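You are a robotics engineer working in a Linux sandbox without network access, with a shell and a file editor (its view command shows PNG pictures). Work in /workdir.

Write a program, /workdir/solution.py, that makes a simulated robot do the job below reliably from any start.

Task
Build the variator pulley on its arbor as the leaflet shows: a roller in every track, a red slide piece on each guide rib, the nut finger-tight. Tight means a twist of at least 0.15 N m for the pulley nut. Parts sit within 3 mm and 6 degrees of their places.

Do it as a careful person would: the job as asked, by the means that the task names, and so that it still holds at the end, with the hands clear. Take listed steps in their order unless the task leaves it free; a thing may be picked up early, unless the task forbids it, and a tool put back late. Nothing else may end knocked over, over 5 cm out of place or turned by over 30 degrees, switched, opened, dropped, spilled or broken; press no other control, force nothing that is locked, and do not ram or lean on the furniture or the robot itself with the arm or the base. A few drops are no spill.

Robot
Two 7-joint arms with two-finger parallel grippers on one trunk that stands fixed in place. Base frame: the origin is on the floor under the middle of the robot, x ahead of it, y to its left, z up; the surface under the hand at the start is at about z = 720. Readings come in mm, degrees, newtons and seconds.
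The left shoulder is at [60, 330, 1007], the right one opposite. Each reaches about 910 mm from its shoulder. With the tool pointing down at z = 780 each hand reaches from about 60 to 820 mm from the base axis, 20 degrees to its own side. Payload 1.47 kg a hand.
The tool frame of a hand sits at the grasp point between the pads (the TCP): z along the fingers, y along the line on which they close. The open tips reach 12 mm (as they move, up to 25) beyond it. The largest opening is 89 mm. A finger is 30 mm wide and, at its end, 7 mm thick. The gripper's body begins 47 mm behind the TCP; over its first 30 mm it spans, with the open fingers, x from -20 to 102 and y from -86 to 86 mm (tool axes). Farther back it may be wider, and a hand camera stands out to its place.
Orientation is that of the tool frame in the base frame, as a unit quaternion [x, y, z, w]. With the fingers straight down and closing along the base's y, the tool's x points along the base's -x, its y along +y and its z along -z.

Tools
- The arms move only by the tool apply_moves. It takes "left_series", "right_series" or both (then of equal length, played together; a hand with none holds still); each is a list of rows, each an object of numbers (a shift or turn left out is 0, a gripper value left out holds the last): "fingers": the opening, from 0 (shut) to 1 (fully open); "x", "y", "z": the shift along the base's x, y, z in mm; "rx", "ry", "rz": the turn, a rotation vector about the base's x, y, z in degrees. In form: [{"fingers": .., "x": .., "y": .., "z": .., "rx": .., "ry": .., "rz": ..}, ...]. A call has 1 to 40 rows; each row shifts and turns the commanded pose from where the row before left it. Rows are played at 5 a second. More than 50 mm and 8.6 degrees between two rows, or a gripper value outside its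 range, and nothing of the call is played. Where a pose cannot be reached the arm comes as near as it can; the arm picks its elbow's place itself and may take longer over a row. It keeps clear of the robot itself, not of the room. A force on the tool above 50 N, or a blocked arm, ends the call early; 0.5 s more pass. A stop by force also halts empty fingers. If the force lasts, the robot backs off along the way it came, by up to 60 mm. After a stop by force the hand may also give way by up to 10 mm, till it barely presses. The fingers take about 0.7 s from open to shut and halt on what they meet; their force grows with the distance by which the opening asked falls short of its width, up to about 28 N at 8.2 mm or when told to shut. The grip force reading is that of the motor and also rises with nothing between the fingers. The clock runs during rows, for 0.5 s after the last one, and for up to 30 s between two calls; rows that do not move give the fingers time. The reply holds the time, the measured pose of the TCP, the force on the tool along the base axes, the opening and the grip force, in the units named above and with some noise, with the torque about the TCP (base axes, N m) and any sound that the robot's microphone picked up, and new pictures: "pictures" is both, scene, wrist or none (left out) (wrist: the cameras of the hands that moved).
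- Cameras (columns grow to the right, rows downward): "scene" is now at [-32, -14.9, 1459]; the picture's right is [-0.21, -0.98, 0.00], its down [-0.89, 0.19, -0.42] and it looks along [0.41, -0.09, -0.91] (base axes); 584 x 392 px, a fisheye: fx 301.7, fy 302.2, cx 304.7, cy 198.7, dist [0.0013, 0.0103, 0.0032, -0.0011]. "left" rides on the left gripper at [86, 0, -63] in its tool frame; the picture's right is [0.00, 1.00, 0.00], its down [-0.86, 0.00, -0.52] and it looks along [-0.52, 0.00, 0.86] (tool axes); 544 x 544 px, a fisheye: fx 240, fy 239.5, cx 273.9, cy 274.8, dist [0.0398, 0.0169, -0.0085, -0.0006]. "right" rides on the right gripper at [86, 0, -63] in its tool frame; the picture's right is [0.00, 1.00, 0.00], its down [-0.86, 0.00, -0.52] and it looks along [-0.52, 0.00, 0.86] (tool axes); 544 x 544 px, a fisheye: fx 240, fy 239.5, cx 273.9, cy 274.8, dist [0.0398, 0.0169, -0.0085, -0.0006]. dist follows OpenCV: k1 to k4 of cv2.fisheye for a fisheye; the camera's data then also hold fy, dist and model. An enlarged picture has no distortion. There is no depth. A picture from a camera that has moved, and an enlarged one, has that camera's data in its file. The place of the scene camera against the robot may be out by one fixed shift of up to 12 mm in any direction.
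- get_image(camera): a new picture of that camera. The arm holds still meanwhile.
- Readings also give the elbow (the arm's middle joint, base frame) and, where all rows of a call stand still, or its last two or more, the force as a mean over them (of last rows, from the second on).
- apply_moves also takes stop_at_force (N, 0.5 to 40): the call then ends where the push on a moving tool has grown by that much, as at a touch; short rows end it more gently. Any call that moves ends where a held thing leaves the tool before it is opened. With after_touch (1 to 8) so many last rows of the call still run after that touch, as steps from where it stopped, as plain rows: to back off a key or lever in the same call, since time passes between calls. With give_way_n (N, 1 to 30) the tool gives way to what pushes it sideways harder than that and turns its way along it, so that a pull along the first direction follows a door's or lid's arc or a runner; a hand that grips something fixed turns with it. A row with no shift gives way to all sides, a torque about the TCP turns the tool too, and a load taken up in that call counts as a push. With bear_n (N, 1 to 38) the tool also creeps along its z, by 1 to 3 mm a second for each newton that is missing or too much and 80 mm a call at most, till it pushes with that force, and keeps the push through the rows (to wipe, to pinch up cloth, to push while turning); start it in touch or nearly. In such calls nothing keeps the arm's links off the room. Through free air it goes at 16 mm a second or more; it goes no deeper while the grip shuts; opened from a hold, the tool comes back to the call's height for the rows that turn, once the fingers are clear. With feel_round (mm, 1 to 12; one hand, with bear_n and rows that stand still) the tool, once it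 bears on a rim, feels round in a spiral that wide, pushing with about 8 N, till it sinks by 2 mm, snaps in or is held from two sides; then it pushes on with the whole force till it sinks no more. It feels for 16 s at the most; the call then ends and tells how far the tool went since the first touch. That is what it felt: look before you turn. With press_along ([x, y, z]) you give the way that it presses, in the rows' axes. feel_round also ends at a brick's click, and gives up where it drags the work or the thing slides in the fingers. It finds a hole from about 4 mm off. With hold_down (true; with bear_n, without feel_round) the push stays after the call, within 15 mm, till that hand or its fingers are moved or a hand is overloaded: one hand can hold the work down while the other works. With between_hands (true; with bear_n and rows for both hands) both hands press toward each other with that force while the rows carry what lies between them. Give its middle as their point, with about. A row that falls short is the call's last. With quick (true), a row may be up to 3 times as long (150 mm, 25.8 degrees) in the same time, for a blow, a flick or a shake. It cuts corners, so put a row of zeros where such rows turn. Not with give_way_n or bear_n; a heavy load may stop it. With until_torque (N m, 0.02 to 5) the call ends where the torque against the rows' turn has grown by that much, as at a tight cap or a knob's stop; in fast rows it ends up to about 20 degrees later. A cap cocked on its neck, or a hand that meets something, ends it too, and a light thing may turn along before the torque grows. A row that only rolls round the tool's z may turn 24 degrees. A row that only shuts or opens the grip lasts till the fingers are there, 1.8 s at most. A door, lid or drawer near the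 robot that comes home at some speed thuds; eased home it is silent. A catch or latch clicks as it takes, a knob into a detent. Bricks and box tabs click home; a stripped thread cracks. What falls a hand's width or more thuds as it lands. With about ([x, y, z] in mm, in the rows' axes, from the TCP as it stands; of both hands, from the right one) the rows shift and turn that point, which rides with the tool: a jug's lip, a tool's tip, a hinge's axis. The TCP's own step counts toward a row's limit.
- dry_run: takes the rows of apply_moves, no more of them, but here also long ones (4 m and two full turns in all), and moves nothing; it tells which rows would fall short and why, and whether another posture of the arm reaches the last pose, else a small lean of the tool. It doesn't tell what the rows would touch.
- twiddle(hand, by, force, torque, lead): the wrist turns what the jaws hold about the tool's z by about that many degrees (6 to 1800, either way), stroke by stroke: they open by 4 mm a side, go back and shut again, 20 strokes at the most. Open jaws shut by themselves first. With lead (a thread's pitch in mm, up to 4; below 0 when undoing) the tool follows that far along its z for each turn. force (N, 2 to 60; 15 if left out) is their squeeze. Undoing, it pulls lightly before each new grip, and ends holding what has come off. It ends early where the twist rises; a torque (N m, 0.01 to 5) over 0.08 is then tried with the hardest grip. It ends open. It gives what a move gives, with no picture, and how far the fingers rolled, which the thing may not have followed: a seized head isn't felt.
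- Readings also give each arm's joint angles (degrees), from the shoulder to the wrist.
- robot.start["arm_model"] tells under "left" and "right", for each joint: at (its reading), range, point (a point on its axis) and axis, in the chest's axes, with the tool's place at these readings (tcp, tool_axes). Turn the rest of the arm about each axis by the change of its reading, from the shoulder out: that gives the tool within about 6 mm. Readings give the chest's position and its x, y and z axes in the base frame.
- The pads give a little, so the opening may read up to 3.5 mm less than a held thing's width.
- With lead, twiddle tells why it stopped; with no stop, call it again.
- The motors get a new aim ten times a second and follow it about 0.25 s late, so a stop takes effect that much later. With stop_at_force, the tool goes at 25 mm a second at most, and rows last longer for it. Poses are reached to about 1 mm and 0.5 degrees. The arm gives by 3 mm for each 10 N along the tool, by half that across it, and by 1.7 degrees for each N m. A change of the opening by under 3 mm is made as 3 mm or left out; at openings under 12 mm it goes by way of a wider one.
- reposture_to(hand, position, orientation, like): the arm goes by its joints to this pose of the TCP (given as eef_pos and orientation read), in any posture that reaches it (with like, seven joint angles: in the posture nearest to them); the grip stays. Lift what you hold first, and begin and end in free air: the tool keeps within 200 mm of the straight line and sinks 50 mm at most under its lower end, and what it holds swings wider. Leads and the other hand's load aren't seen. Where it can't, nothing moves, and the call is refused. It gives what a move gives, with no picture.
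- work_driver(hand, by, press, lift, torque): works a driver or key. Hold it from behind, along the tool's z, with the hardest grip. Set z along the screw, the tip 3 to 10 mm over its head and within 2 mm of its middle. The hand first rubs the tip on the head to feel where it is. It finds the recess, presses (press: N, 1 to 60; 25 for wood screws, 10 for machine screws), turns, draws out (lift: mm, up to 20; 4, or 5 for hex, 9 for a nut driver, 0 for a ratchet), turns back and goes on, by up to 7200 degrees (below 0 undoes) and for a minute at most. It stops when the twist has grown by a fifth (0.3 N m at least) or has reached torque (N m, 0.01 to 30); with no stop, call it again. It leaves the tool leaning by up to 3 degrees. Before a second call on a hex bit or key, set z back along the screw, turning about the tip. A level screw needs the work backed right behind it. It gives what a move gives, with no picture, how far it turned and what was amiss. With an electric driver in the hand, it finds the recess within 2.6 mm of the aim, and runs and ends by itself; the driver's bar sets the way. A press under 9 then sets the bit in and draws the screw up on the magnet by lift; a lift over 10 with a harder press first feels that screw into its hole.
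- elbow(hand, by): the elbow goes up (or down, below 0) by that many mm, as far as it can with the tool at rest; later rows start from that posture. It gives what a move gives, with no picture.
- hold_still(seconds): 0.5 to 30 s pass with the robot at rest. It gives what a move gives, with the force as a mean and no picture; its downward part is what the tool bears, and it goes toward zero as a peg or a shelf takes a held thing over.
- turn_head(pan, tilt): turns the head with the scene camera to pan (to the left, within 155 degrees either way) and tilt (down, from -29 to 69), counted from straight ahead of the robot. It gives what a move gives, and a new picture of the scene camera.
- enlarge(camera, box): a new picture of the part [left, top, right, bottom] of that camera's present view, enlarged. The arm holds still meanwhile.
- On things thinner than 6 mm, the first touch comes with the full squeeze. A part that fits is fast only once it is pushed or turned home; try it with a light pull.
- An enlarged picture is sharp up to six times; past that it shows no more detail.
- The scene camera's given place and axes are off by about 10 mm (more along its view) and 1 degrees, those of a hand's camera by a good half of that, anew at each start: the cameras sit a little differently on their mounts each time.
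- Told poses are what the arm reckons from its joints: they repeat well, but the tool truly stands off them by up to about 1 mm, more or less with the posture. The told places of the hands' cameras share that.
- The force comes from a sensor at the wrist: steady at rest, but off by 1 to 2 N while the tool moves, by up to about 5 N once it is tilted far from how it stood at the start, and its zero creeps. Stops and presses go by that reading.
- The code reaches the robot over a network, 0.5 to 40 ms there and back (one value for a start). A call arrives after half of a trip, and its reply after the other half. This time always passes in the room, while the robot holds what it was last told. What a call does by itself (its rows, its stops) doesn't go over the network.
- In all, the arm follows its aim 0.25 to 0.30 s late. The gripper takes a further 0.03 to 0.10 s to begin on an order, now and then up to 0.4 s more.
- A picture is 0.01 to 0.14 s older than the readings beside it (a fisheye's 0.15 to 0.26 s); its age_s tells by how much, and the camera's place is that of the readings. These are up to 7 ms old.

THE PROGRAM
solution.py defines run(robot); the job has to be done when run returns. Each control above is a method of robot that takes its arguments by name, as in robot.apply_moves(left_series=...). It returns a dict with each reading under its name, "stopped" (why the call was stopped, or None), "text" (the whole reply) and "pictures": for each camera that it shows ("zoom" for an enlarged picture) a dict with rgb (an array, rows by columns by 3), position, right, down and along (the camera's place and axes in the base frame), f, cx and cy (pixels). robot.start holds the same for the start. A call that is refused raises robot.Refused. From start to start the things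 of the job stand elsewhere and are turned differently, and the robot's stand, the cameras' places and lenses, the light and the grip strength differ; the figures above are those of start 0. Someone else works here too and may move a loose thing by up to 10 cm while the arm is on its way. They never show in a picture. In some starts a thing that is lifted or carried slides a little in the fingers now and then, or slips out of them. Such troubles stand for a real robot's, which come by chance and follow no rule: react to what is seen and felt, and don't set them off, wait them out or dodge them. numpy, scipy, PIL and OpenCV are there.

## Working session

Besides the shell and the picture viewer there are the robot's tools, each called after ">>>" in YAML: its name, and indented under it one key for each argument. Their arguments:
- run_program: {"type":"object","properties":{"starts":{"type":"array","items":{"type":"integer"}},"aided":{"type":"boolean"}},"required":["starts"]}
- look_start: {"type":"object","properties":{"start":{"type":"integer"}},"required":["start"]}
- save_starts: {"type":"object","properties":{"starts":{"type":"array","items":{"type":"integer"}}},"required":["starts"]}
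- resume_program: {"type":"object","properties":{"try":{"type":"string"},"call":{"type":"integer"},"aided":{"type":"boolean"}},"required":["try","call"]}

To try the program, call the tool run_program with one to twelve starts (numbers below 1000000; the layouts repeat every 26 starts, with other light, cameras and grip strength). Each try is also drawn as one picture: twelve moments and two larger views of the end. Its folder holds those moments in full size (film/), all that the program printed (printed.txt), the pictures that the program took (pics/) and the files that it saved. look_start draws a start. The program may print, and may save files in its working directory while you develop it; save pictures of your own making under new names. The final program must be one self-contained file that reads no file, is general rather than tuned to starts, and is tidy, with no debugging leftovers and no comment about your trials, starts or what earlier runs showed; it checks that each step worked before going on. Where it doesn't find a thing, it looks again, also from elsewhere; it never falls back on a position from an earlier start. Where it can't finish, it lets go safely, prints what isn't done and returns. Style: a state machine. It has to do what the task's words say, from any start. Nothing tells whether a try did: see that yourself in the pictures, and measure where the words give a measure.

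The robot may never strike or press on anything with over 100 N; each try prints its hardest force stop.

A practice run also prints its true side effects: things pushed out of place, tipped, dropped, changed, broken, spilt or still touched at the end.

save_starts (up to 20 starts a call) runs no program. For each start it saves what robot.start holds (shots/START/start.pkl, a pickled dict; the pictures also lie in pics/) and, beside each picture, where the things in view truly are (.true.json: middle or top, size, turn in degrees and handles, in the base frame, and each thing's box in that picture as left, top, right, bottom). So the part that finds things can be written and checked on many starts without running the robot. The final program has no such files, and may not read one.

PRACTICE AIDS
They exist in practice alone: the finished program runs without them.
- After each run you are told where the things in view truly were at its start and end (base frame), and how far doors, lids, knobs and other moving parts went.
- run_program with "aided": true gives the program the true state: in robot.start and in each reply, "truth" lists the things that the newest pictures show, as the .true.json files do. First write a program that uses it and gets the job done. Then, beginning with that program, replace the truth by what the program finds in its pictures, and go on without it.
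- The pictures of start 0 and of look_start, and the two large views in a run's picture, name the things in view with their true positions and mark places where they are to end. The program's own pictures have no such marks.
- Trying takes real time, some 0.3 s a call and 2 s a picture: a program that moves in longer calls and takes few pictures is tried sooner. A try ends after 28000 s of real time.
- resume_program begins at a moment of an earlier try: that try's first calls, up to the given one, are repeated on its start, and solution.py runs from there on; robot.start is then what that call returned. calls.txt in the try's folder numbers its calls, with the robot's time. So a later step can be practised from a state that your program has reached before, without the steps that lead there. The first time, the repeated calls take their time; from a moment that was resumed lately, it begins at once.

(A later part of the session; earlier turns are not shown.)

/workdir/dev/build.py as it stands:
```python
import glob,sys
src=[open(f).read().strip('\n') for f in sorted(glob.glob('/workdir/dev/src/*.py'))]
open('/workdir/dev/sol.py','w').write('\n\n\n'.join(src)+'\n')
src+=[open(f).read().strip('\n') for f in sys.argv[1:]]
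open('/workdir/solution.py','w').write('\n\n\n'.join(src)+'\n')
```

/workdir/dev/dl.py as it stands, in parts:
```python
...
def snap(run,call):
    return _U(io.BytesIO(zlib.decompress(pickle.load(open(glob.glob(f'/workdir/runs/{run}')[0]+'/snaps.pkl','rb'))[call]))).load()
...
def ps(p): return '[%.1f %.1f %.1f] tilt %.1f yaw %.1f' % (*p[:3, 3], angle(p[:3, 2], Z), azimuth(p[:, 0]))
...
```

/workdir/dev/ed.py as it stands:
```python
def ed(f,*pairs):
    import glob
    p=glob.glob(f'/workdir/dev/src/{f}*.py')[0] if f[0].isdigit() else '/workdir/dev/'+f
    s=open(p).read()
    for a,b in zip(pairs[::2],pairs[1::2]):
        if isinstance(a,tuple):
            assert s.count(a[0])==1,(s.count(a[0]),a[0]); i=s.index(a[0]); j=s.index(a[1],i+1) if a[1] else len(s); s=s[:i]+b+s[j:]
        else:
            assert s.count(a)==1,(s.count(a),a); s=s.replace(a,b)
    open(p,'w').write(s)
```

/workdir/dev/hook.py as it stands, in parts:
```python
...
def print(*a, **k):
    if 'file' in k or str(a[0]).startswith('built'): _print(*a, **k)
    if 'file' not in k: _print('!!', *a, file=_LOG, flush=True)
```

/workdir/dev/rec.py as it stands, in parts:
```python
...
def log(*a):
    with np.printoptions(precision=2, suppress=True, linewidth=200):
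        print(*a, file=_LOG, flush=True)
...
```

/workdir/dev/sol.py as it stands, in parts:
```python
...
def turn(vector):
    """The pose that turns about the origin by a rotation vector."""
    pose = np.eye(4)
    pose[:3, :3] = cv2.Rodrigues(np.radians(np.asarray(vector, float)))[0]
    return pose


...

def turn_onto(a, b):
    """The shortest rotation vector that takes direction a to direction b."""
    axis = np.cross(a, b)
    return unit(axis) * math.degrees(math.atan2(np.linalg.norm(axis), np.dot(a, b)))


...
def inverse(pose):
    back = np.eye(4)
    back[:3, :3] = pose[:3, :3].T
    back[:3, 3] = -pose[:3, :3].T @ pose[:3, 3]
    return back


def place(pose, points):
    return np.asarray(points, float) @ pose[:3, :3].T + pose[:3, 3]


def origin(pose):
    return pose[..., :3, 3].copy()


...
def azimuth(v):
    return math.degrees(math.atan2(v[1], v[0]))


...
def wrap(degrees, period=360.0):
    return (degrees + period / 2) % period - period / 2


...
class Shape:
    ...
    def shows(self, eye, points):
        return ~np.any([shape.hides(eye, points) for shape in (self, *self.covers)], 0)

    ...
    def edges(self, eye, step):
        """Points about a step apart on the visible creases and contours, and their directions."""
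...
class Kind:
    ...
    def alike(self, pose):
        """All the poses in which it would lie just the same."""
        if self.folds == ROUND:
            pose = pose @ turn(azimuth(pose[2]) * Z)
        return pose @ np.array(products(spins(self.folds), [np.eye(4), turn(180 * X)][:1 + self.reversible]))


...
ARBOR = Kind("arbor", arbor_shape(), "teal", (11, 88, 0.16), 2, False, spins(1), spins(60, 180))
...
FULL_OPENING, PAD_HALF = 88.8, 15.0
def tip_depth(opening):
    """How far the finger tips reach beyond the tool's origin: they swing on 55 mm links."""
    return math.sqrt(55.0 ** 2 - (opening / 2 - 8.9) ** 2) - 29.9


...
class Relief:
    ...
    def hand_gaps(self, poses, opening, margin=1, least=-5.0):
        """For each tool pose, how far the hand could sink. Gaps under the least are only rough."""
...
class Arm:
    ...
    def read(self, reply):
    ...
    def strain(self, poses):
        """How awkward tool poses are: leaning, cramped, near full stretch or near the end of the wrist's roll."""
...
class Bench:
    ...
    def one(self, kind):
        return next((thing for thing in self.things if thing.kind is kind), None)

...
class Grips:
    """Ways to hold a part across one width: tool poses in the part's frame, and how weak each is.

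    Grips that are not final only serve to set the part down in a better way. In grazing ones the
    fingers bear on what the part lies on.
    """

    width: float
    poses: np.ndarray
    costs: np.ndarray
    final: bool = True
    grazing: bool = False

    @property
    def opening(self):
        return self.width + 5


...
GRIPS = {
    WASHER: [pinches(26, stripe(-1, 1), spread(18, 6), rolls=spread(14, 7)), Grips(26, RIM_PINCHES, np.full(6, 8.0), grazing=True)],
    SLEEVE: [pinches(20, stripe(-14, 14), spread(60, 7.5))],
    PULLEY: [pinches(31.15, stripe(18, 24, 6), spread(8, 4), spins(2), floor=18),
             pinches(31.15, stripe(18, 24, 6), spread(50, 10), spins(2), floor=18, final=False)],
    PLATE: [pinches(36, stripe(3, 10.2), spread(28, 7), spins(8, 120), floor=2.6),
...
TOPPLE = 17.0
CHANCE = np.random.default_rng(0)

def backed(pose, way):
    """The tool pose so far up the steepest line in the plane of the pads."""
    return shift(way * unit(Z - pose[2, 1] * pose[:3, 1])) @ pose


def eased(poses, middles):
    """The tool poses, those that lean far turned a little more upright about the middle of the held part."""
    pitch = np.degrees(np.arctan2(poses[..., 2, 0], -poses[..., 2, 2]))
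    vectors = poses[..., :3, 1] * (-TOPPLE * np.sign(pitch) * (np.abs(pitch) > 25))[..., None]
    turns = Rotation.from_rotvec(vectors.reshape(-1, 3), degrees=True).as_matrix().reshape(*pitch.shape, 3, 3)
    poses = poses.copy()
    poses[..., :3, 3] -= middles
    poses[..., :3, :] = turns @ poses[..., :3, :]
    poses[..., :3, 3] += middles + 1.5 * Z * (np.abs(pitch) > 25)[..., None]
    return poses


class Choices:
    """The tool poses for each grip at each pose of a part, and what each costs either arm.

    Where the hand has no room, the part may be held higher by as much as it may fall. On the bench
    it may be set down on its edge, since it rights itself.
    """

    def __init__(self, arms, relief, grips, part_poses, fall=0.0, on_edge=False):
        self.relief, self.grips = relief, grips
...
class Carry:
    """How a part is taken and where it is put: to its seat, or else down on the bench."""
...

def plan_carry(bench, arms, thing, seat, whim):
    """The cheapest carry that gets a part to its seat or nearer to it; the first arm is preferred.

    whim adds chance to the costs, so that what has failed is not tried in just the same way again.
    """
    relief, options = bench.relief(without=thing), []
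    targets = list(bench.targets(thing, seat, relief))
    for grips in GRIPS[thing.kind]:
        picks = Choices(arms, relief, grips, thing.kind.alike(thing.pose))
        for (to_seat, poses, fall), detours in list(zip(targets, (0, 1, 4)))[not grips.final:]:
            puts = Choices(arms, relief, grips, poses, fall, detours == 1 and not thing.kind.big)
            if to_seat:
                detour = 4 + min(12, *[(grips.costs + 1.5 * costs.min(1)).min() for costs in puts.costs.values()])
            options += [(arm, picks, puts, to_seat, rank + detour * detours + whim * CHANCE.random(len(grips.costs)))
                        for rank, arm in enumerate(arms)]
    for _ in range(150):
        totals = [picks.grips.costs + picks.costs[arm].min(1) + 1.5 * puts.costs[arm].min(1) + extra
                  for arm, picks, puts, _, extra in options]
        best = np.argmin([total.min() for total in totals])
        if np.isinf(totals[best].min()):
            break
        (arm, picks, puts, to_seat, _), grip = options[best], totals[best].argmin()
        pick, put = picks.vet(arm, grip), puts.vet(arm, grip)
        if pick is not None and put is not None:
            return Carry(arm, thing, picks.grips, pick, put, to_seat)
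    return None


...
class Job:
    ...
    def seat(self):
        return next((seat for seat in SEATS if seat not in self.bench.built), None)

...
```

```bash
cd /workdir; cat > dev/stuck.py <<'E'
import re
from dl import *
def stuck(batch,first=2):
    for r in sorted(glob.glob(f'/workdir/runs/{batch}*/log.txt')):
        run=r.split('/')[-2]; seen=[]
        for m in re.finditer(r'== NUDGE (.*?) \d+ call (\d+)',open(r).read()):
            j=snap(run,int(m[2])); t=j.bench.one(j.seat.kind)
            if t is None or t.kind.big or len(seen)>=first or any(np.linalg.norm(t.middle-p)<3 for p in seen): continue
            seen.append(t.middle); yield run,int(m[2]),j,t
def rel(j,t):
    b=j.bench
    if b.pulley_on_arbor is None: return ps(t.pose)
    p=inverse(b.one(ARBOR).pose@b.pulley_on_arbor)@t.pose; az=azimuth(p[:,3]); q=turn(-az*Z)@p
    return 'r%.1f az%.0f z%.1f axis%s'%(q[0,3],wrap(az,120),q[2,3],(q[:3,2]*np.sign(q[2,2])).round(2))
E
dev/py <<'E'
from stuck import *
rng=np.random.default_rng(0)
for run,call,j,t in stuck('034',4):
    relief=j.bench.relief(without=t); out=[]
    for g in GRIPS[t.kind][-2:]:
        A=t.kind.alike(t.pose); n=40000
        P=A[rng.integers(len(A),size=n)]@g.poses[rng.integers(len(g.poses),size=n)]
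        for skew,op in((0,5),(0,2.5),(15,5),(15,2.5)):
            R=Rotation.from_rotvec(rng.uniform(-skew,skew,(n,3)),degrees=True).as_matrix(); Q=P.copy(); Q[:,:3,3]-=t.middle; Q[:,:3,:]=R@Q[:,:3,:]; Q[:,:3,3]+=t.middle
            Q=Q[np.isfinite(j.arm.strain(Q))]; gp=relief.hand_gaps(Q,g.width+op,least=-3); out.append('%.1f/%d'%(gp.max(),(gp>0.2).sum()))
        out.append('|')
    print(run[-3:],call,t.kind.name,rel(j,t),*out)
E
dev/lg 034_start148 345 380 | cut -c1-150 | grep -v "^track" | head -14
```

```text
132 323 roller r35.6 az30 z20.4 axis[-1.    0.    0.01] -2.4/0 -2.5/0 -1.0/0 -0.9/0 | -3.5/0 -3.3/0 -3.2/0 -2.8/0 |
132 342 roller r41.3 az13 z21.3 axis[ 0.99 -0.05  0.09] -0.6/0 -0.6/0 -0.1/0 -0.5/0 | -7.2/0 -5.8/0 -5.7/0 -6.1/0 |
132 361 roller r39.1 az-3 z22.7 axis[-0.89  0.24  0.39] -3.8/0 -3.1/0 -1.5/0 -2.2/0 | -3.1/0 -2.9/0 -2.4/0 -2.5/0 |
132 380 roller r35.9 az-0 z20.9 axis[-1.    0.01  0.  ] -3.1/0 -3.1/0 -2.6/0 -2.7/0 | -3.2/0 -3.0/0 -3.1/0 -2.6/0 |
135 360 roller r33.3 az32 z20.3 axis[-0.02 -0.64  0.77] -7.0/0 -6.2/0 -3.6/0 -2.1/0 | -9.0/0 -7.5/0 -6.0/0 -6.0/0 |
135 379 roller r36.2 az19 z21.5 axis[-0.03 -0.62  0.78] -6.9/0 -8.8/0 -3.1/0 -3.4/0 | -5.6/0 -5.1/0 -3.6/0 -3.7/0 |

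== AIM roller 7 call 345 clock 505.2
!! FUMBLE [-10. -18. -0.]
!! aim: the fingers stand 0.0 mm apart instead of 13
== RECOVER roller 7 call 350 clock 512.2
truth [657 -20 779] t10 [678 -66 784] t86 [643 -40 779] t170 [681 -23 779] t23 [ 476 -221 728] t107 [652 -61 779] t49 v73
== PLAN roller 7 call 354 clock 516.6 v74 v75 v76 v77
locate roller [ 474. -221. 732.] [475.7 -221.1 728.3] tilt 90.1 yaw -176.4 score 0.96
plan right roller w 13 seat pick [479.2 -220.9 756.4] spin 2 lean 0@-88 put [676.7 -65.3 813.8] spin 114 lean 0@24 part in tool [-3.5 0. 28.15]
== PICK roller 7 call 366 clock 534.0
truth [657 -20 779] t10 [678 -66 784] t86 [643 -40 779] t170 [681 -23 779] t23 [ 476 -221 728] t107 [652 -61 779] t49
== AIM roller 7 call 372 clock 545.7 v78
in hand roller d [ 0.8 0.06 -0.62] r [-0.04 -7.27 0.17] score 0.37
put True [677.3 -66.1 813.9] spin 114 lean 0@-13Traceback (most recent call last):
  File "<string>", line 11, in <module>
    Q=Q[np.isfinite(j.arm.strain(Q))]; gp=relief.hand_gaps(Q,g.width+op,least=-3); out.append('%.1f/%d'%(gp.max(),(gp>0.2).sum()))
                                                                                                         ~~~~~~^^
    return umr_maximum(a, axis, None, out, keepdims, initial, where)
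ValueError: zero-size array to reduction operation maximum which has no identity
```

```bash
cd /workdir; sed -n '/^class Shape/,$p' dev/src/10_mesh.py
```

```text
class Shape:
    """A union of solids that can tell which of its edges are seen from a point. Covers are what may lie on it."""

    def __init__(self, *solids, covers=()):
        self.faces, self.covers = np.concatenate(solids), covers
        areas = np.cross(self.faces[:, 1] - self.faces[:, 0], self.faces[:, 2] - self.faces[:, 0])
        self.normals, self.areas = unit(areas), np.linalg.norm(areas, axis=1)
        self.corners = np.unique(self.faces.reshape(-1, 3).round(4), axis=0)
        self.middle = Z * (self.corners.min(0) + self.corners.max(0)) / 2
        self.radius = float(np.linalg.norm(self.corners - self.middle, axis=1).max())
        ends, sides, first = [], [], 0
        for faces in solids:
            unmatched = {}
            for i, face in enumerate(faces.round(4).tolist()):
                for k in range(3):
                    a, b = tuple(face[k - 1]), tuple(face[k])
                    if (b, a) in unmatched:
                        ends.append((a, b))
                        sides.append((first + i, unmatched.pop((b, a))))
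                    else:
                        unmatched[a, b] = first + i
            first += len(faces)
        self.ends, self.sides = np.array(ends), np.array(sides)
        self.sharp = (self.normals[self.sides[:, 0]] * self.normals[self.sides[:, 1]]).sum(1) < 0.85

    def facing(self, eye):
        return ((eye - self.faces[:, 0]) * self.normals).sum(1) > 1e-3

    def hides(self, eye, points):
        """Which points lie behind the shape, seen from the eye."""
        rays = points - eye
        far = np.linalg.norm(rays, axis=1)
        hidden = np.zeros(len(points), bool)
        near = np.linalg.norm(np.cross(rays, self.middle - eye), axis=1) < self.radius * far
        if near.any():
            dual = np.linalg.inv(self.faces[self.facing(eye)] - eye).astype(np.float32)
            a, b, c = (rays[near].astype(np.float32) @ dual[:, :, k].T for k in range(3))
            hidden[near] = ((a >= 0) & (b >= 0) & (c >= 0) & (a + b + c > 1 + 0.25 / far[near, None])).any(1)
        return hidden

    def shows(self, eye, points):
        return ~np.any([shape.hides(eye, points) for shape in (self, *self.covers)], 0)

    def specks(self, eye, count=200):
        """Points strewn evenly over what the eye sees of the shape."""
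        chance = np.random.default_rng(0)
        shares = self.areas * np.maximum(((eye - self.faces[:, 0]) * self.normals).sum(1), 0)
        faces = chance.choice(self.faces, count, p=shares / shares.sum())
        points = (chance.dirichlet(np.ones(3), count)[..., None] * faces).sum(1)
        return points[self.shows(eye, points)]

    def edges(self, eye, step):
        """Points about a step apart on the visible creases and contours, and their directions."""
        front = self.facing(eye)[self.sides]
        ends = self.ends[(front[:, 0] != front[:, 1]) | (self.sharp & front[:, 0])]
        span = ends[:, 1] - ends[:, 0]
        length = np.linalg.norm(span, axis=1)
        total = np.cumsum(length)
        marks = np.arange(step / 2, total[-1], step)
        which = np.searchsorted(total, marks)
        points = ends[which, 1] - span[which] * ((total[which] - marks) / length[which])[:, None]
        seen = self.shows(eye, points)
        return points[seen], unit(span[which])[seen]
```

```bash
cd /workdir/dev && python3 - <<'E'
from ed import ed
ed('10',('    def specks(self','    def edges('),'''    def strewn(self, count, weights=1.0):
        """Points strewn over the faces."""
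        chance, shares = np.random.default_rng(0), self.areas * weights
        faces = chance.choice(self.faces, count, p=shares / shares.sum())
        return (chance.dirichlet(np.ones(3), count)[..., None] * faces).sum(1)

    def specks(self, eye):
        """Points strewn evenly over what the eye sees of the shape."""
        points = self.strewn(200, np.maximum(((eye - self.faces[:, 0]) * self.normals).sum(1), 0))
        return points[self.shows(eye, points)]

''')
ed('40','''    fingers bear on what the part lies on.
''','''    fingers bear on what the part lies on. slack is how much wider they are on their way in.
''','''    grazing: bool = False
''','''    grazing: bool = False
    slack: float = 5.0
''','return self.width + 5','return self.width + self.slack',
'def backed(pose, way):','''def tight_grips(thing, grips, relief, arms):
    """Grips for a wedged part: like the usual ones but varied by chance, narrow, and only as deep as there is room."""
    alike, count, slack = thing.kind.alike(thing.pose), 30000, 3.0
    true = CHANCE.choice(alike, count) @ CHANCE.choice(grips.poses, count)
    true = true[np.isfinite([arm.strain(true) for arm in arms]).any(0)]
    skews = CHANCE.normal(0, 5, (len(true), 3))
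    poses = turned(true, skews, thing.middle)
    poses[:, :3, 3] += poses[:, :3, 0] * CHANCE.uniform(-8, 8, (len(true), 1))
    poses[:, 2, 3] += np.maximum(0.5 - relief.hand_gaps(poses, grips.width + slack, least=-15), 0)
    skin, patches = place(thing.pose, thing.kind.shape.strewn(1500)), []
    for ideal, pose in zip(true, poses):
        across, (x, y, z) = (skin - origin(ideal)) @ ideal[:3, 1], place(inverse(pose), skin).T
        between = (np.abs(x) < PAD_HALF - 0.7) & (z < tip_depth(grips.width) - 0.7)
        passes = (np.abs(y[between]) < (grips.width + slack) / 2 - 0.8).all()
        patches.append(passes * min((between & (side * across > grips.width / 2 - 0.7)).sum() for side in (-1, 1)))
    best = [i for i in np.argsort(patches)[-200:] if patches[i] >= 6]
    return Grips(grips.width, inverse(alike[0]) @ poses[best], 50 / np.sqrt(np.take(patches, best)), False, slack=slack)


def backed(pose, way):''',
('''    vectors = poses[..., :3, 1] * (-TOPPLE''','class Choices'),'''    far = np.abs(pitch) > 25
    poses = turned(poses, poses[..., :3, 1] * (-TOPPLE * np.sign(pitch) * far)[..., None], middles)
    poses[..., 2, 3] += 1.5 * far
    return poses


''',
'def plan_carry(bench, arms, thing, seat, whim):','def plan_carry(bench, arms, thing, seat, whim, tight=False):',
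'''    for grips in GRIPS[thing.kind]:
        picks =''','''    for grips in GRIPS[thing.kind]:
        grips = tight_grips(thing, grips, relief, arms) if tight else grips
        if not len(grips.costs):
            continue
        picks =''',
'''    relief, options = bench.relief(without=thing), []
''','''    relief, options, detour = bench.relief(without=thing), [], 2
''',
'    for _ in range(150):','    for _ in range(150 if options else 0):',
'''            return Carry(arm, thing, picks.grips, pick, put, to_seat)
    return None
''','''            return Carry(arm, thing, picks.grips, pick, put, to_seat)
    return None if tight else plan_carry(bench, arms, thing, seat, whim, tight=True)
''')
ed('00','def turn_onto(a, b):','''def turned(poses, vectors, points):
    """Poses, each turned about a point by a rotation vector."""
    turns = Rotation.from_rotvec(vectors.reshape(-1, 3), degrees=True).as_matrix().reshape(*vectors.shape, 3)
    poses = poses.copy()
    poses[..., :3, 3] -= points
    poses[..., :3, :] = turns @ poses[..., :3, :]
    poses[..., :3, 3] += points
    return poses


def turn_onto(a, b):''')
E
python3 build.py; cd ..; dev/py <<'E'
from stuck import *
for run,call,j,t in stuck('034',5):
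    t0=time.time(); c=plan_carry(j.bench,j.arms,t,j.seat,0,True)
    print(run[-3:],call,t.kind.name[:5],rel(j,t),'%.0fs'%(time.time()-t0), c and '%s w%d n%d patch %.0f %s'%(c.arm.name,c.grips.width,len(c.grips.costs),(50/c.grips.costs.min())**2,ts(c.pick)[20:]))
E
```

```text
132 323 rolle r35.6 az30 z20.4 axis[-1.    0.    0.01] 1s None
132 342 rolle r41.3 az13 z21.3 axis[ 0.99 -0.05  0.09] 3s right w13 n175 patch 13  spin -64 lean 6@-158
132 361 rolle r39.1 az-3 z22.7 axis[-0.89  0.24  0.39] 1s left w16 n7 patch 14  spin 9 lean 28@1
132 380 rolle r35.9 az-0 z20.9 axis[-1.    0.01  0.  ] 1s right w16 n22 patch 18  spin 18 lean 12@19
132 399 rolle r40.7 az-12 z21.4 axis[ 1.   -0.03  0.08] 2s right w13 n144 patch 13  spin -92 lean 8@166
135 360 rolle r33.3 az32 z20.3 axis[-0.02 -0.64  0.77] 1s None
135 379 rolle r36.2 az19 z21.5 axis[-0.03 -0.62  0.78] 1s None
135 398 rolle r40.1 az2 z21.7 axis[-0.03 -0.4   0.92] 1s right w16 n1 patch 7  spin 165 lean 39@-48
135 423 rolle r26.8 az-28 z25.8 axis[-0.95  0.29  0.08] 2s right w13 n200 patch 71  spin 39 lean 11@-120
135 442 rolle r22.2 az-0 z16.1 axis[-0.04 -1.    0.04] 1s None
142 311 rolle r31.2 az-31 z20.3 axis[-0.    0.63  0.78] 1s None
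142 330 rolle r33.8 az-11 z20.9 axis[0.01 0.57 0.82] 0s None
142 349 rolle r35.2 az5 z20.8 axis[0.01 0.5  0.86] 0s None
142 368 rolle r23.1 az59 z15.1 axis[0.12 0.96 0.25] 1s None
142 406 rolle r22.4 az-6 z15.9 axis[-0.09  1.    0.01] 1s None
151 223 steel [607.3 17.4 729.9] tilt 90.2 yaw 55.3 0s None
151 248 steel [600.7 8.9 729.1] tilt 89.8 yaw 78.4 0s None
151 267 steel [586.0 11.6 729.3] tilt 90.0 yaw -106.2 0s right w20 n1 patch 6 pin -7 lean 63@-26
151 292 steel [591.3 0.1 729.9] tilt 90.3 yaw 174.0 0s right w20 n17 patch 17 in 4 lean 56@-10
151 317 steel [590.9 -14.7 728.5] tilt 91.9 yaw -109.7 0s None
152 710 slide r38.1 az-31 z22.9 axis[-0.17 -0.85  0.49] 1s left w11 n200 patch 26 spin 126 lean 10@-129
153 1108 slide r31.4 az-16 z30.8 axis[-0.86  0.45  0.24] 0s left w11 n143 patch 41 spin 117 lean 47@-91
153 1228 slide r38.7 az-5 z15.1 axis[ 0.99 -0.03  0.13] 0s None
```

```bash
cd /workdir; wc dev/src/*; ls; ls tries 2>/dev/null | tail
```

```text
  137   443  3664 dev/src/00_head.py
  105   604  4948 dev/src/10_mesh.py
  173  1057  7582 dev/src/15_parts.py
  190  1258 10190 dev/src/20_view.py
   64   475  3246 dev/src/25_hand.py
  144   994  7546 dev/src/27_find.py
   47   300  2600 dev/src/28_relief.py
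  259  1493 13549 dev/src/30_arm.py
  207  1432 12078 dev/src/35_bench.py
  201  1381 10714 dev/src/40_plan.py
  455  2137 20648 dev/src/50_job.py
    6    41   282 dev/src/60_run.py
 1988 11615 97047 total
dev
log.txt
moves.txt
pics
runs
shots
solution.py
start0
```

```bash
cd /workdir/dev/src; cat 00_head* 15_parts*
```

```text
"""Builds the variator pulley on its arbor.

Lengths are in mm, angles in degrees, forces in N. A pose is a 4 x 4 matrix in the base frame.
"""
import copy
import itertools
import math
from dataclasses import dataclass
from enum import Enum, auto
from functools import lru_cache, reduce

import cv2
import numpy as np
from scipy.spatial.transform import Rotation

X, Y, Z = np.eye(3)


# ---------------------------------------------------------------- poses

def unit(v):
    v = np.asarray(v, float)
    return v / np.maximum(np.linalg.norm(v, axis=-1, keepdims=True), 1e-12)


def shift(*offset):
    pose = np.eye(4)
    pose[:3, 3] = offset if len(offset) == 3 else offset[0]
    return pose


def turn(vector):
    """The pose that turns about the origin by a rotation vector."""
    pose = np.eye(4)
    pose[:3, :3] = cv2.Rodrigues(np.radians(np.asarray(vector, float)))[0]
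    return pose


def turn_about(point, vector):
    return shift(point) @ turn(vector) @ shift(-np.asarray(point, float))


def turned(poses, vectors, points):
    """Poses, each turned about a point by a rotation vector."""
    turns = Rotation.from_rotvec(vectors.reshape(-1, 3), degrees=True).as_matrix().reshape(*vectors.shape, 3)
    poses = poses.copy()
    poses[..., :3, 3] -= points
    poses[..., :3, :] = turns @ poses[..., :3, :]
    poses[..., :3, 3] += points
    return poses


def turn_onto(a, b):
    """The shortest rotation vector that takes direction a to direction b."""
    axis = np.cross(a, b)
    return unit(axis) * math.degrees(math.atan2(np.linalg.norm(axis), np.dot(a, b)))


def rotation_vector(pose):
    return Rotation.from_matrix(pose[:3, :3]).as_rotvec(degrees=True)


def inverse(pose):
    back = np.eye(4)
    back[:3, :3] = pose[:3, :3].T
    back[:3, 3] = -pose[:3, :3].T @ pose[:3, 3]
    return back


def place(pose, points):
    return np.asarray(points, float) @ pose[:3, :3].T + pose[:3, 3]


def origin(pose):
    return pose[..., :3, 3].copy()


def raised(pose, height):
    return shift(0, 0, height) @ pose


def at(pose, point):
    """The same orientation at another point."""
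    moved = pose.copy()
    moved[:3, 3] = point
    return moved


def distance(a, b):
    return float(np.linalg.norm(origin(a) - origin(b)))


def apart(a, b):
    """The distance between points as seen from above."""
    return np.linalg.norm(np.subtract(a, b)[..., :2], axis=-1)


def off_ray(points, eye, target):
    """How far points lie off the line of sight from the eye to a target."""
    return np.linalg.norm(np.cross(points - target, unit(target - eye)), axis=-1)


def angle(a, b):
    return math.degrees(math.atan2(np.linalg.norm(np.cross(a, b)), np.dot(a, b)))


def azimuth(v):
    return math.degrees(math.atan2(v[1], v[0]))


def heading(degrees):
    return np.array([math.cos(math.radians(degrees)), math.sin(math.radians(degrees)), 0.0])


def wrap(degrees, period=360.0):
    return (degrees + period / 2) % period - period / 2


def lattice(*axes):
    """All points with their coordinates out of the given lists."""
    return np.stack(np.meshgrid(*axes, indexing="ij"), -1).reshape(-1, len(axes)).astype(float)


def spread(limit, step):
    """Values a step apart from -limit to limit."""
    count = int(limit / step + 1e-9)
    return np.arange(-count, count + 1) * step


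def tool_pose(point, spin, lean=(0.0, 0.0, 0.0)):
    """A tool pointing down with its camera towards the azimuth spin, then leaned by a rotation vector."""
    return shift(point) @ turn(lean) @ turn(spin * Z) @ turn(180 * X)


def spin_and_lean(pose):
    lean = turn_onto(-Z, pose[:3, 2])
    return azimuth((turn(-lean) @ pose)[:3, 0]), lean
# ---------------------------------------------------------------- the things of the job

TABLE = 720.0
SHAFT_TOP, PITCH = 98.0, 1.25
ROUND = 36


def hexagon(across_flats, z, each=1):
    """A hexagon with a corner on x and so many points to a side."""
    corners = ring(across_flats / math.sqrt(3), z, 6)
    return np.concatenate([np.linspace(corners[i], corners[(i + 1) % 6], each, endpoint=False) for i in range(6)])


def arbor_shape():
    """The label of the base lies towards -y."""
    return Shape(box(-64.8, 64.8, -69.8, 69.8, 0, 11.2), lathe([(0, 28.9), (50.15, 28.9), (50.15, 31.9), (10, 42), (0, 42)]),
                 lathe([(0, 42), (5.9, 42), (5.9, 97), (5, SHAFT_TOP), (0, SHAFT_TOP)], 16),
                 covers=[Shape(lathe([(0, 52), (50.1, 52), (50.1, 70), (0, 70)]))])


def pulley_shape():
    """A guide rib lies towards x; the tracks lie at 30, 90, ... degrees."""
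    wall = [(14, 3), (48, 11), (48, 17.3), (14, 17.3)]
    return Shape(lathe([(11.3, 0), (14, 0), (50.1, 8.9), (50.1, 27), (47.4, 27), (47.4, 13.6), (15, 4.5), (11.3, 4.5)], 36),
                 solid(hexagon(31.15, 4, 4), hexagon(31.15, 24, 4), ring(11.84, 24, 24), ring(11.84, 4, 24)),
                 lathe([(10.27, 0), (11.8, 0), (11.8, 23.95), (10.27, 23.95)], 24),
                 *around(slab(wall, 7.11, 9.29), 6, 30), *around(slab(wall, -9.29, -7.11), 6, 30),
                 *around(box(39.2, 48.4, -1.92, 1.92, 17.6, 29.4), 3), *around(box(32.16, 48, -7.47, 7.47, 9, 17.6), 3),
                 *around(box(32.2, 34.4, -4.96, 4.96, 17, 21.8), 3))


def plate_shape():
    """A notch lies towards x."""
    lobe = [(34.03, 7.71, 0), *[45.5 * heading(a) for a in np.linspace(9.76, 110.24, 13)],
            place(turn(120 * Z), (34.03, -7.71, 0))]
    rim, core = (np.concatenate(around(points, 3)) for points in (lobe, [16 * heading(60)] * len(lobe)))
    return Shape(solid(core, rim, rim + 2.42 * Z, core + 2.42 * Z),
                 lathe([(6.47, 0), (18.04, 0), (18.04, 10.2), (17.24, 11), (7.17, 11), (6.47, 10.3)], 32))


def slide_shape():
    """The slot opens towards x."""
    half = np.array([(-1.93, 2.48, 0), (5.37, 2.48, 0), (5.37, 6.44, 0), (-5.37, 6.44, 0)])
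    rim = np.r_[half, half[::-1] * [1, -1, 1]]
    core = np.array([(-3.6, 4.4, 0)] * 4 + [(-3.6, -4.4, 0)] * 4)
    return Shape(solid(core - 7.84 * Z, rim - 7.84 * Z, rim + 7.84 * Z, core + 7.84 * Z))


def nut_shape():
    return Shape(lathe([(6.8, 0), (12.6, 0), (12.6, 1.34), (9, 2.5), (6.8, 2.5)], 32),
                 solid(ring(6.33, 0, 24), hexagon(19.16, 0.5, 4), hexagon(19.16, 12.82, 4), ring(6.33, 12.82, 24)))


def mirrored(upper_half, sides=32):
    return lathe([*upper_half, *[(radius, -z) for radius, z in upper_half[::-1]]], sides)


def spins(count, span=360.0):
    return [turn(span * i / count * Z) for i in range(count)]


def leans(*angles):
    """No lean, and leans by these angles to all sides."""
    return [np.eye(4)] + [turn(a * heading(side)) for a in angles for side in np.arange(0, 360, 360 / round(a / 2.7))]


def products(*lists):
    return [reduce(np.matmul, poses) for poses in itertools.product(*lists)]


@dataclass(eq=False)
class Kind:
    """A kind of thing: how it looks, and how it may lie."""

    name: str
    shape: Shape
    colour: str
    blob: tuple
    folds: int
    reversible: bool
    rests: list
    twists: list = ()

    @property
    def big(self):
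        return self.shape.radius > 30

    @property
    def level(self):
        return self.shape.radius > 80

    def alike(self, pose):
        """All the poses in which it would lie just the same."""
        if self.folds == ROUND:
            pose = pose @ turn(azimuth(pose[2]) * Z)
        return pose @ np.array(products(spins(self.folds), [np.eye(4), turn(180 * X)][:1 + self.reversible]))


ON_ITS_SIDE = products(spins(12, 180), [turn(a * Y) for a in (72, 90, 108)])
ASKEW = [turn(a * Z) for a in spread(45, 3)]
ARBOR = Kind("arbor", arbor_shape(), "teal", (11, 88, 0.16), 2, False, spins(1), spins(60, 180))
PULLEY = Kind("sliding pulley", pulley_shape(), "orange", (30, 15, 0.11), 3, False, leans(11, 22, 33), spins(40, 120))
PLATE = Kind("ramp plate", plate_shape(), "black", (19, 45, 0.55), 3, False, leans(12, 24, 36), spins(40, 120))
WASHER = Kind("washer", Shape(mirrored([(13.02, 0.85), (6.4, 0.85)])), "brass", (12, 13, 0.35), ROUND, True, leans(17, 34))
SLEEVE = Kind("steel sleeve", Shape(mirrored([(10.08, 14.1), (9.14, 15.04), (7.29, 15.04), (6.34, 14.1)])), "steel",
              (12, 10, 0.08), ROUND, True, leans(16) + ON_ITS_SIDE)
ROLLER = Kind("roller", Shape(mirrored([(7.97, 5.96), (7.4, 6.53), (4.88, 6.53)]), mirrored([(5.4, 6.3), (1.46, 6.3)], 16)),
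              "blue", (12, 9, 0.3), ROUND, True, leans(18) + ON_ITS_SIDE)
SLIDE = Kind("slide piece", slide_shape(), "red", (12, 9, 0.25), 1, True,
             products(spins(24), [*leans(17), turn(90 * X), turn(90 * Y), turn(-90 * Y)]),
             products(spins(4), [np.eye(4), turn(90 * X), turn(90 * Y), turn(-90 * Y)]))
NUT = Kind("nut", nut_shape(), "steel", (12, 10, 0.08), 6, False,
           products([*leans(17, 34), turn(180 * X), *products(spins(12), [turn(103 * Y)])], spins(2, 60)), spins(10, 60))
ROLLER_BOARD = Kind("roller board", Shape(
    box(-125, 125, -90, 90, 0, 8), box(94, 106, -22, 80, 8, 16), place(shift(50, 55, 14), mirrored([(4.7, 6), (0, 6)], 16)),
    *[box(x - 1.3, x + 1.3, -80, 80, 8, 10.5) for x in (-40, -55, -87, -102)]), "wood", (8, 100, 0.45), 1, False, ASKEW)
PULLEY_BOARD = Kind("pulley board", Shape(
    box(-125, 125, -80, 80, 0, 8), *[box(x - 4, x + 4, -70, 70, 8, 16) for x in (90, 38, -47, -77)]), "wood", (8, 100, 0.45), 1, False, ASKEW)

SMALL_PARTS = (ROLLER, SLIDE, WASHER, SLEEVE, NUT)
BIG_THINGS = (ARBOR, ROLLER_BOARD, PULLEY_BOARD, PULLEY, PLATE)

# In the frame of the roller board: the leaflet, the crates, the brush, the engine and its stand.
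SURROUNDINGS = Shape(*[box(176 + 0.54 * z, 500, -200, 290, z, z + 6) for z in range(0, 300, 6)],
                     box(225, 500, 290, 800, 0, 350), box(130, 500, 680, 900, 0, 100),
                     box(110, 500, -800, -260, 0, 520), box(88, 500, -800, -198, 0, 212))


@dataclass(eq=False)
class Thing:
    kind: Kind
    pose: np.ndarray
    score: float = 0.0

    @property
    def middle(self):
        return place(self.pose, self.kind.shape.middle)

    def near(self, point):
        return apart(self.middle, point) < 12 + self.kind.shape.radius / 2.5


@dataclass(eq=False)
class Seat:
    """A part's place in the leaflet, in the frame of the arbor or of the sliding pulley.

    entry is the height over it at which the part meets what guides it, fall how far it may be left
    to slide down by itself, and offsets where it is let go, from the seat.
    """

    kind: Kind
    carrier: Kind
    pose: np.ndarray
    entry: float
    fall: float
    offsets: tuple = (0 * X,)

    @property
    def on_shaft(self):
        return self.kind not in (ROLLER, SLIDE)


PULLEY_SEAT = Seat(PULLEY, ARBOR, shift(0, 0, 43) @ turn(90 * Z), 30, 15)
SEATS = [
    Seat(WASHER, ARBOR, shift(0, 0, 42), 57, 46),
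    Seat(SLEEVE, ARBOR, shift(0, 0, 58), 55, 30),
    PULLEY_SEAT,
    *[Seat(ROLLER, PULLEY, spin @ turn(30 * Z) @ shift(23.5, 0, 15.7) @ turn(90 * X), 9.6, 7.5, [run * X for run in range(1, 8)])
      for spin in spins(6)],
    *[Seat(SLIDE, PULLEY, spin @ shift(40.6, 0, 25.8), 11.6, 2) for spin in spins(3)],
    Seat(PLATE, PULLEY, shift(0, 0, 25), 25, 1),
    Seat(WASHER, ARBOR, shift(0, 0, 80), 19, 10),
    Seat(NUT, ARBOR, shift(0, 0, 81), 17, 2, (7.6 * Z,))]
```

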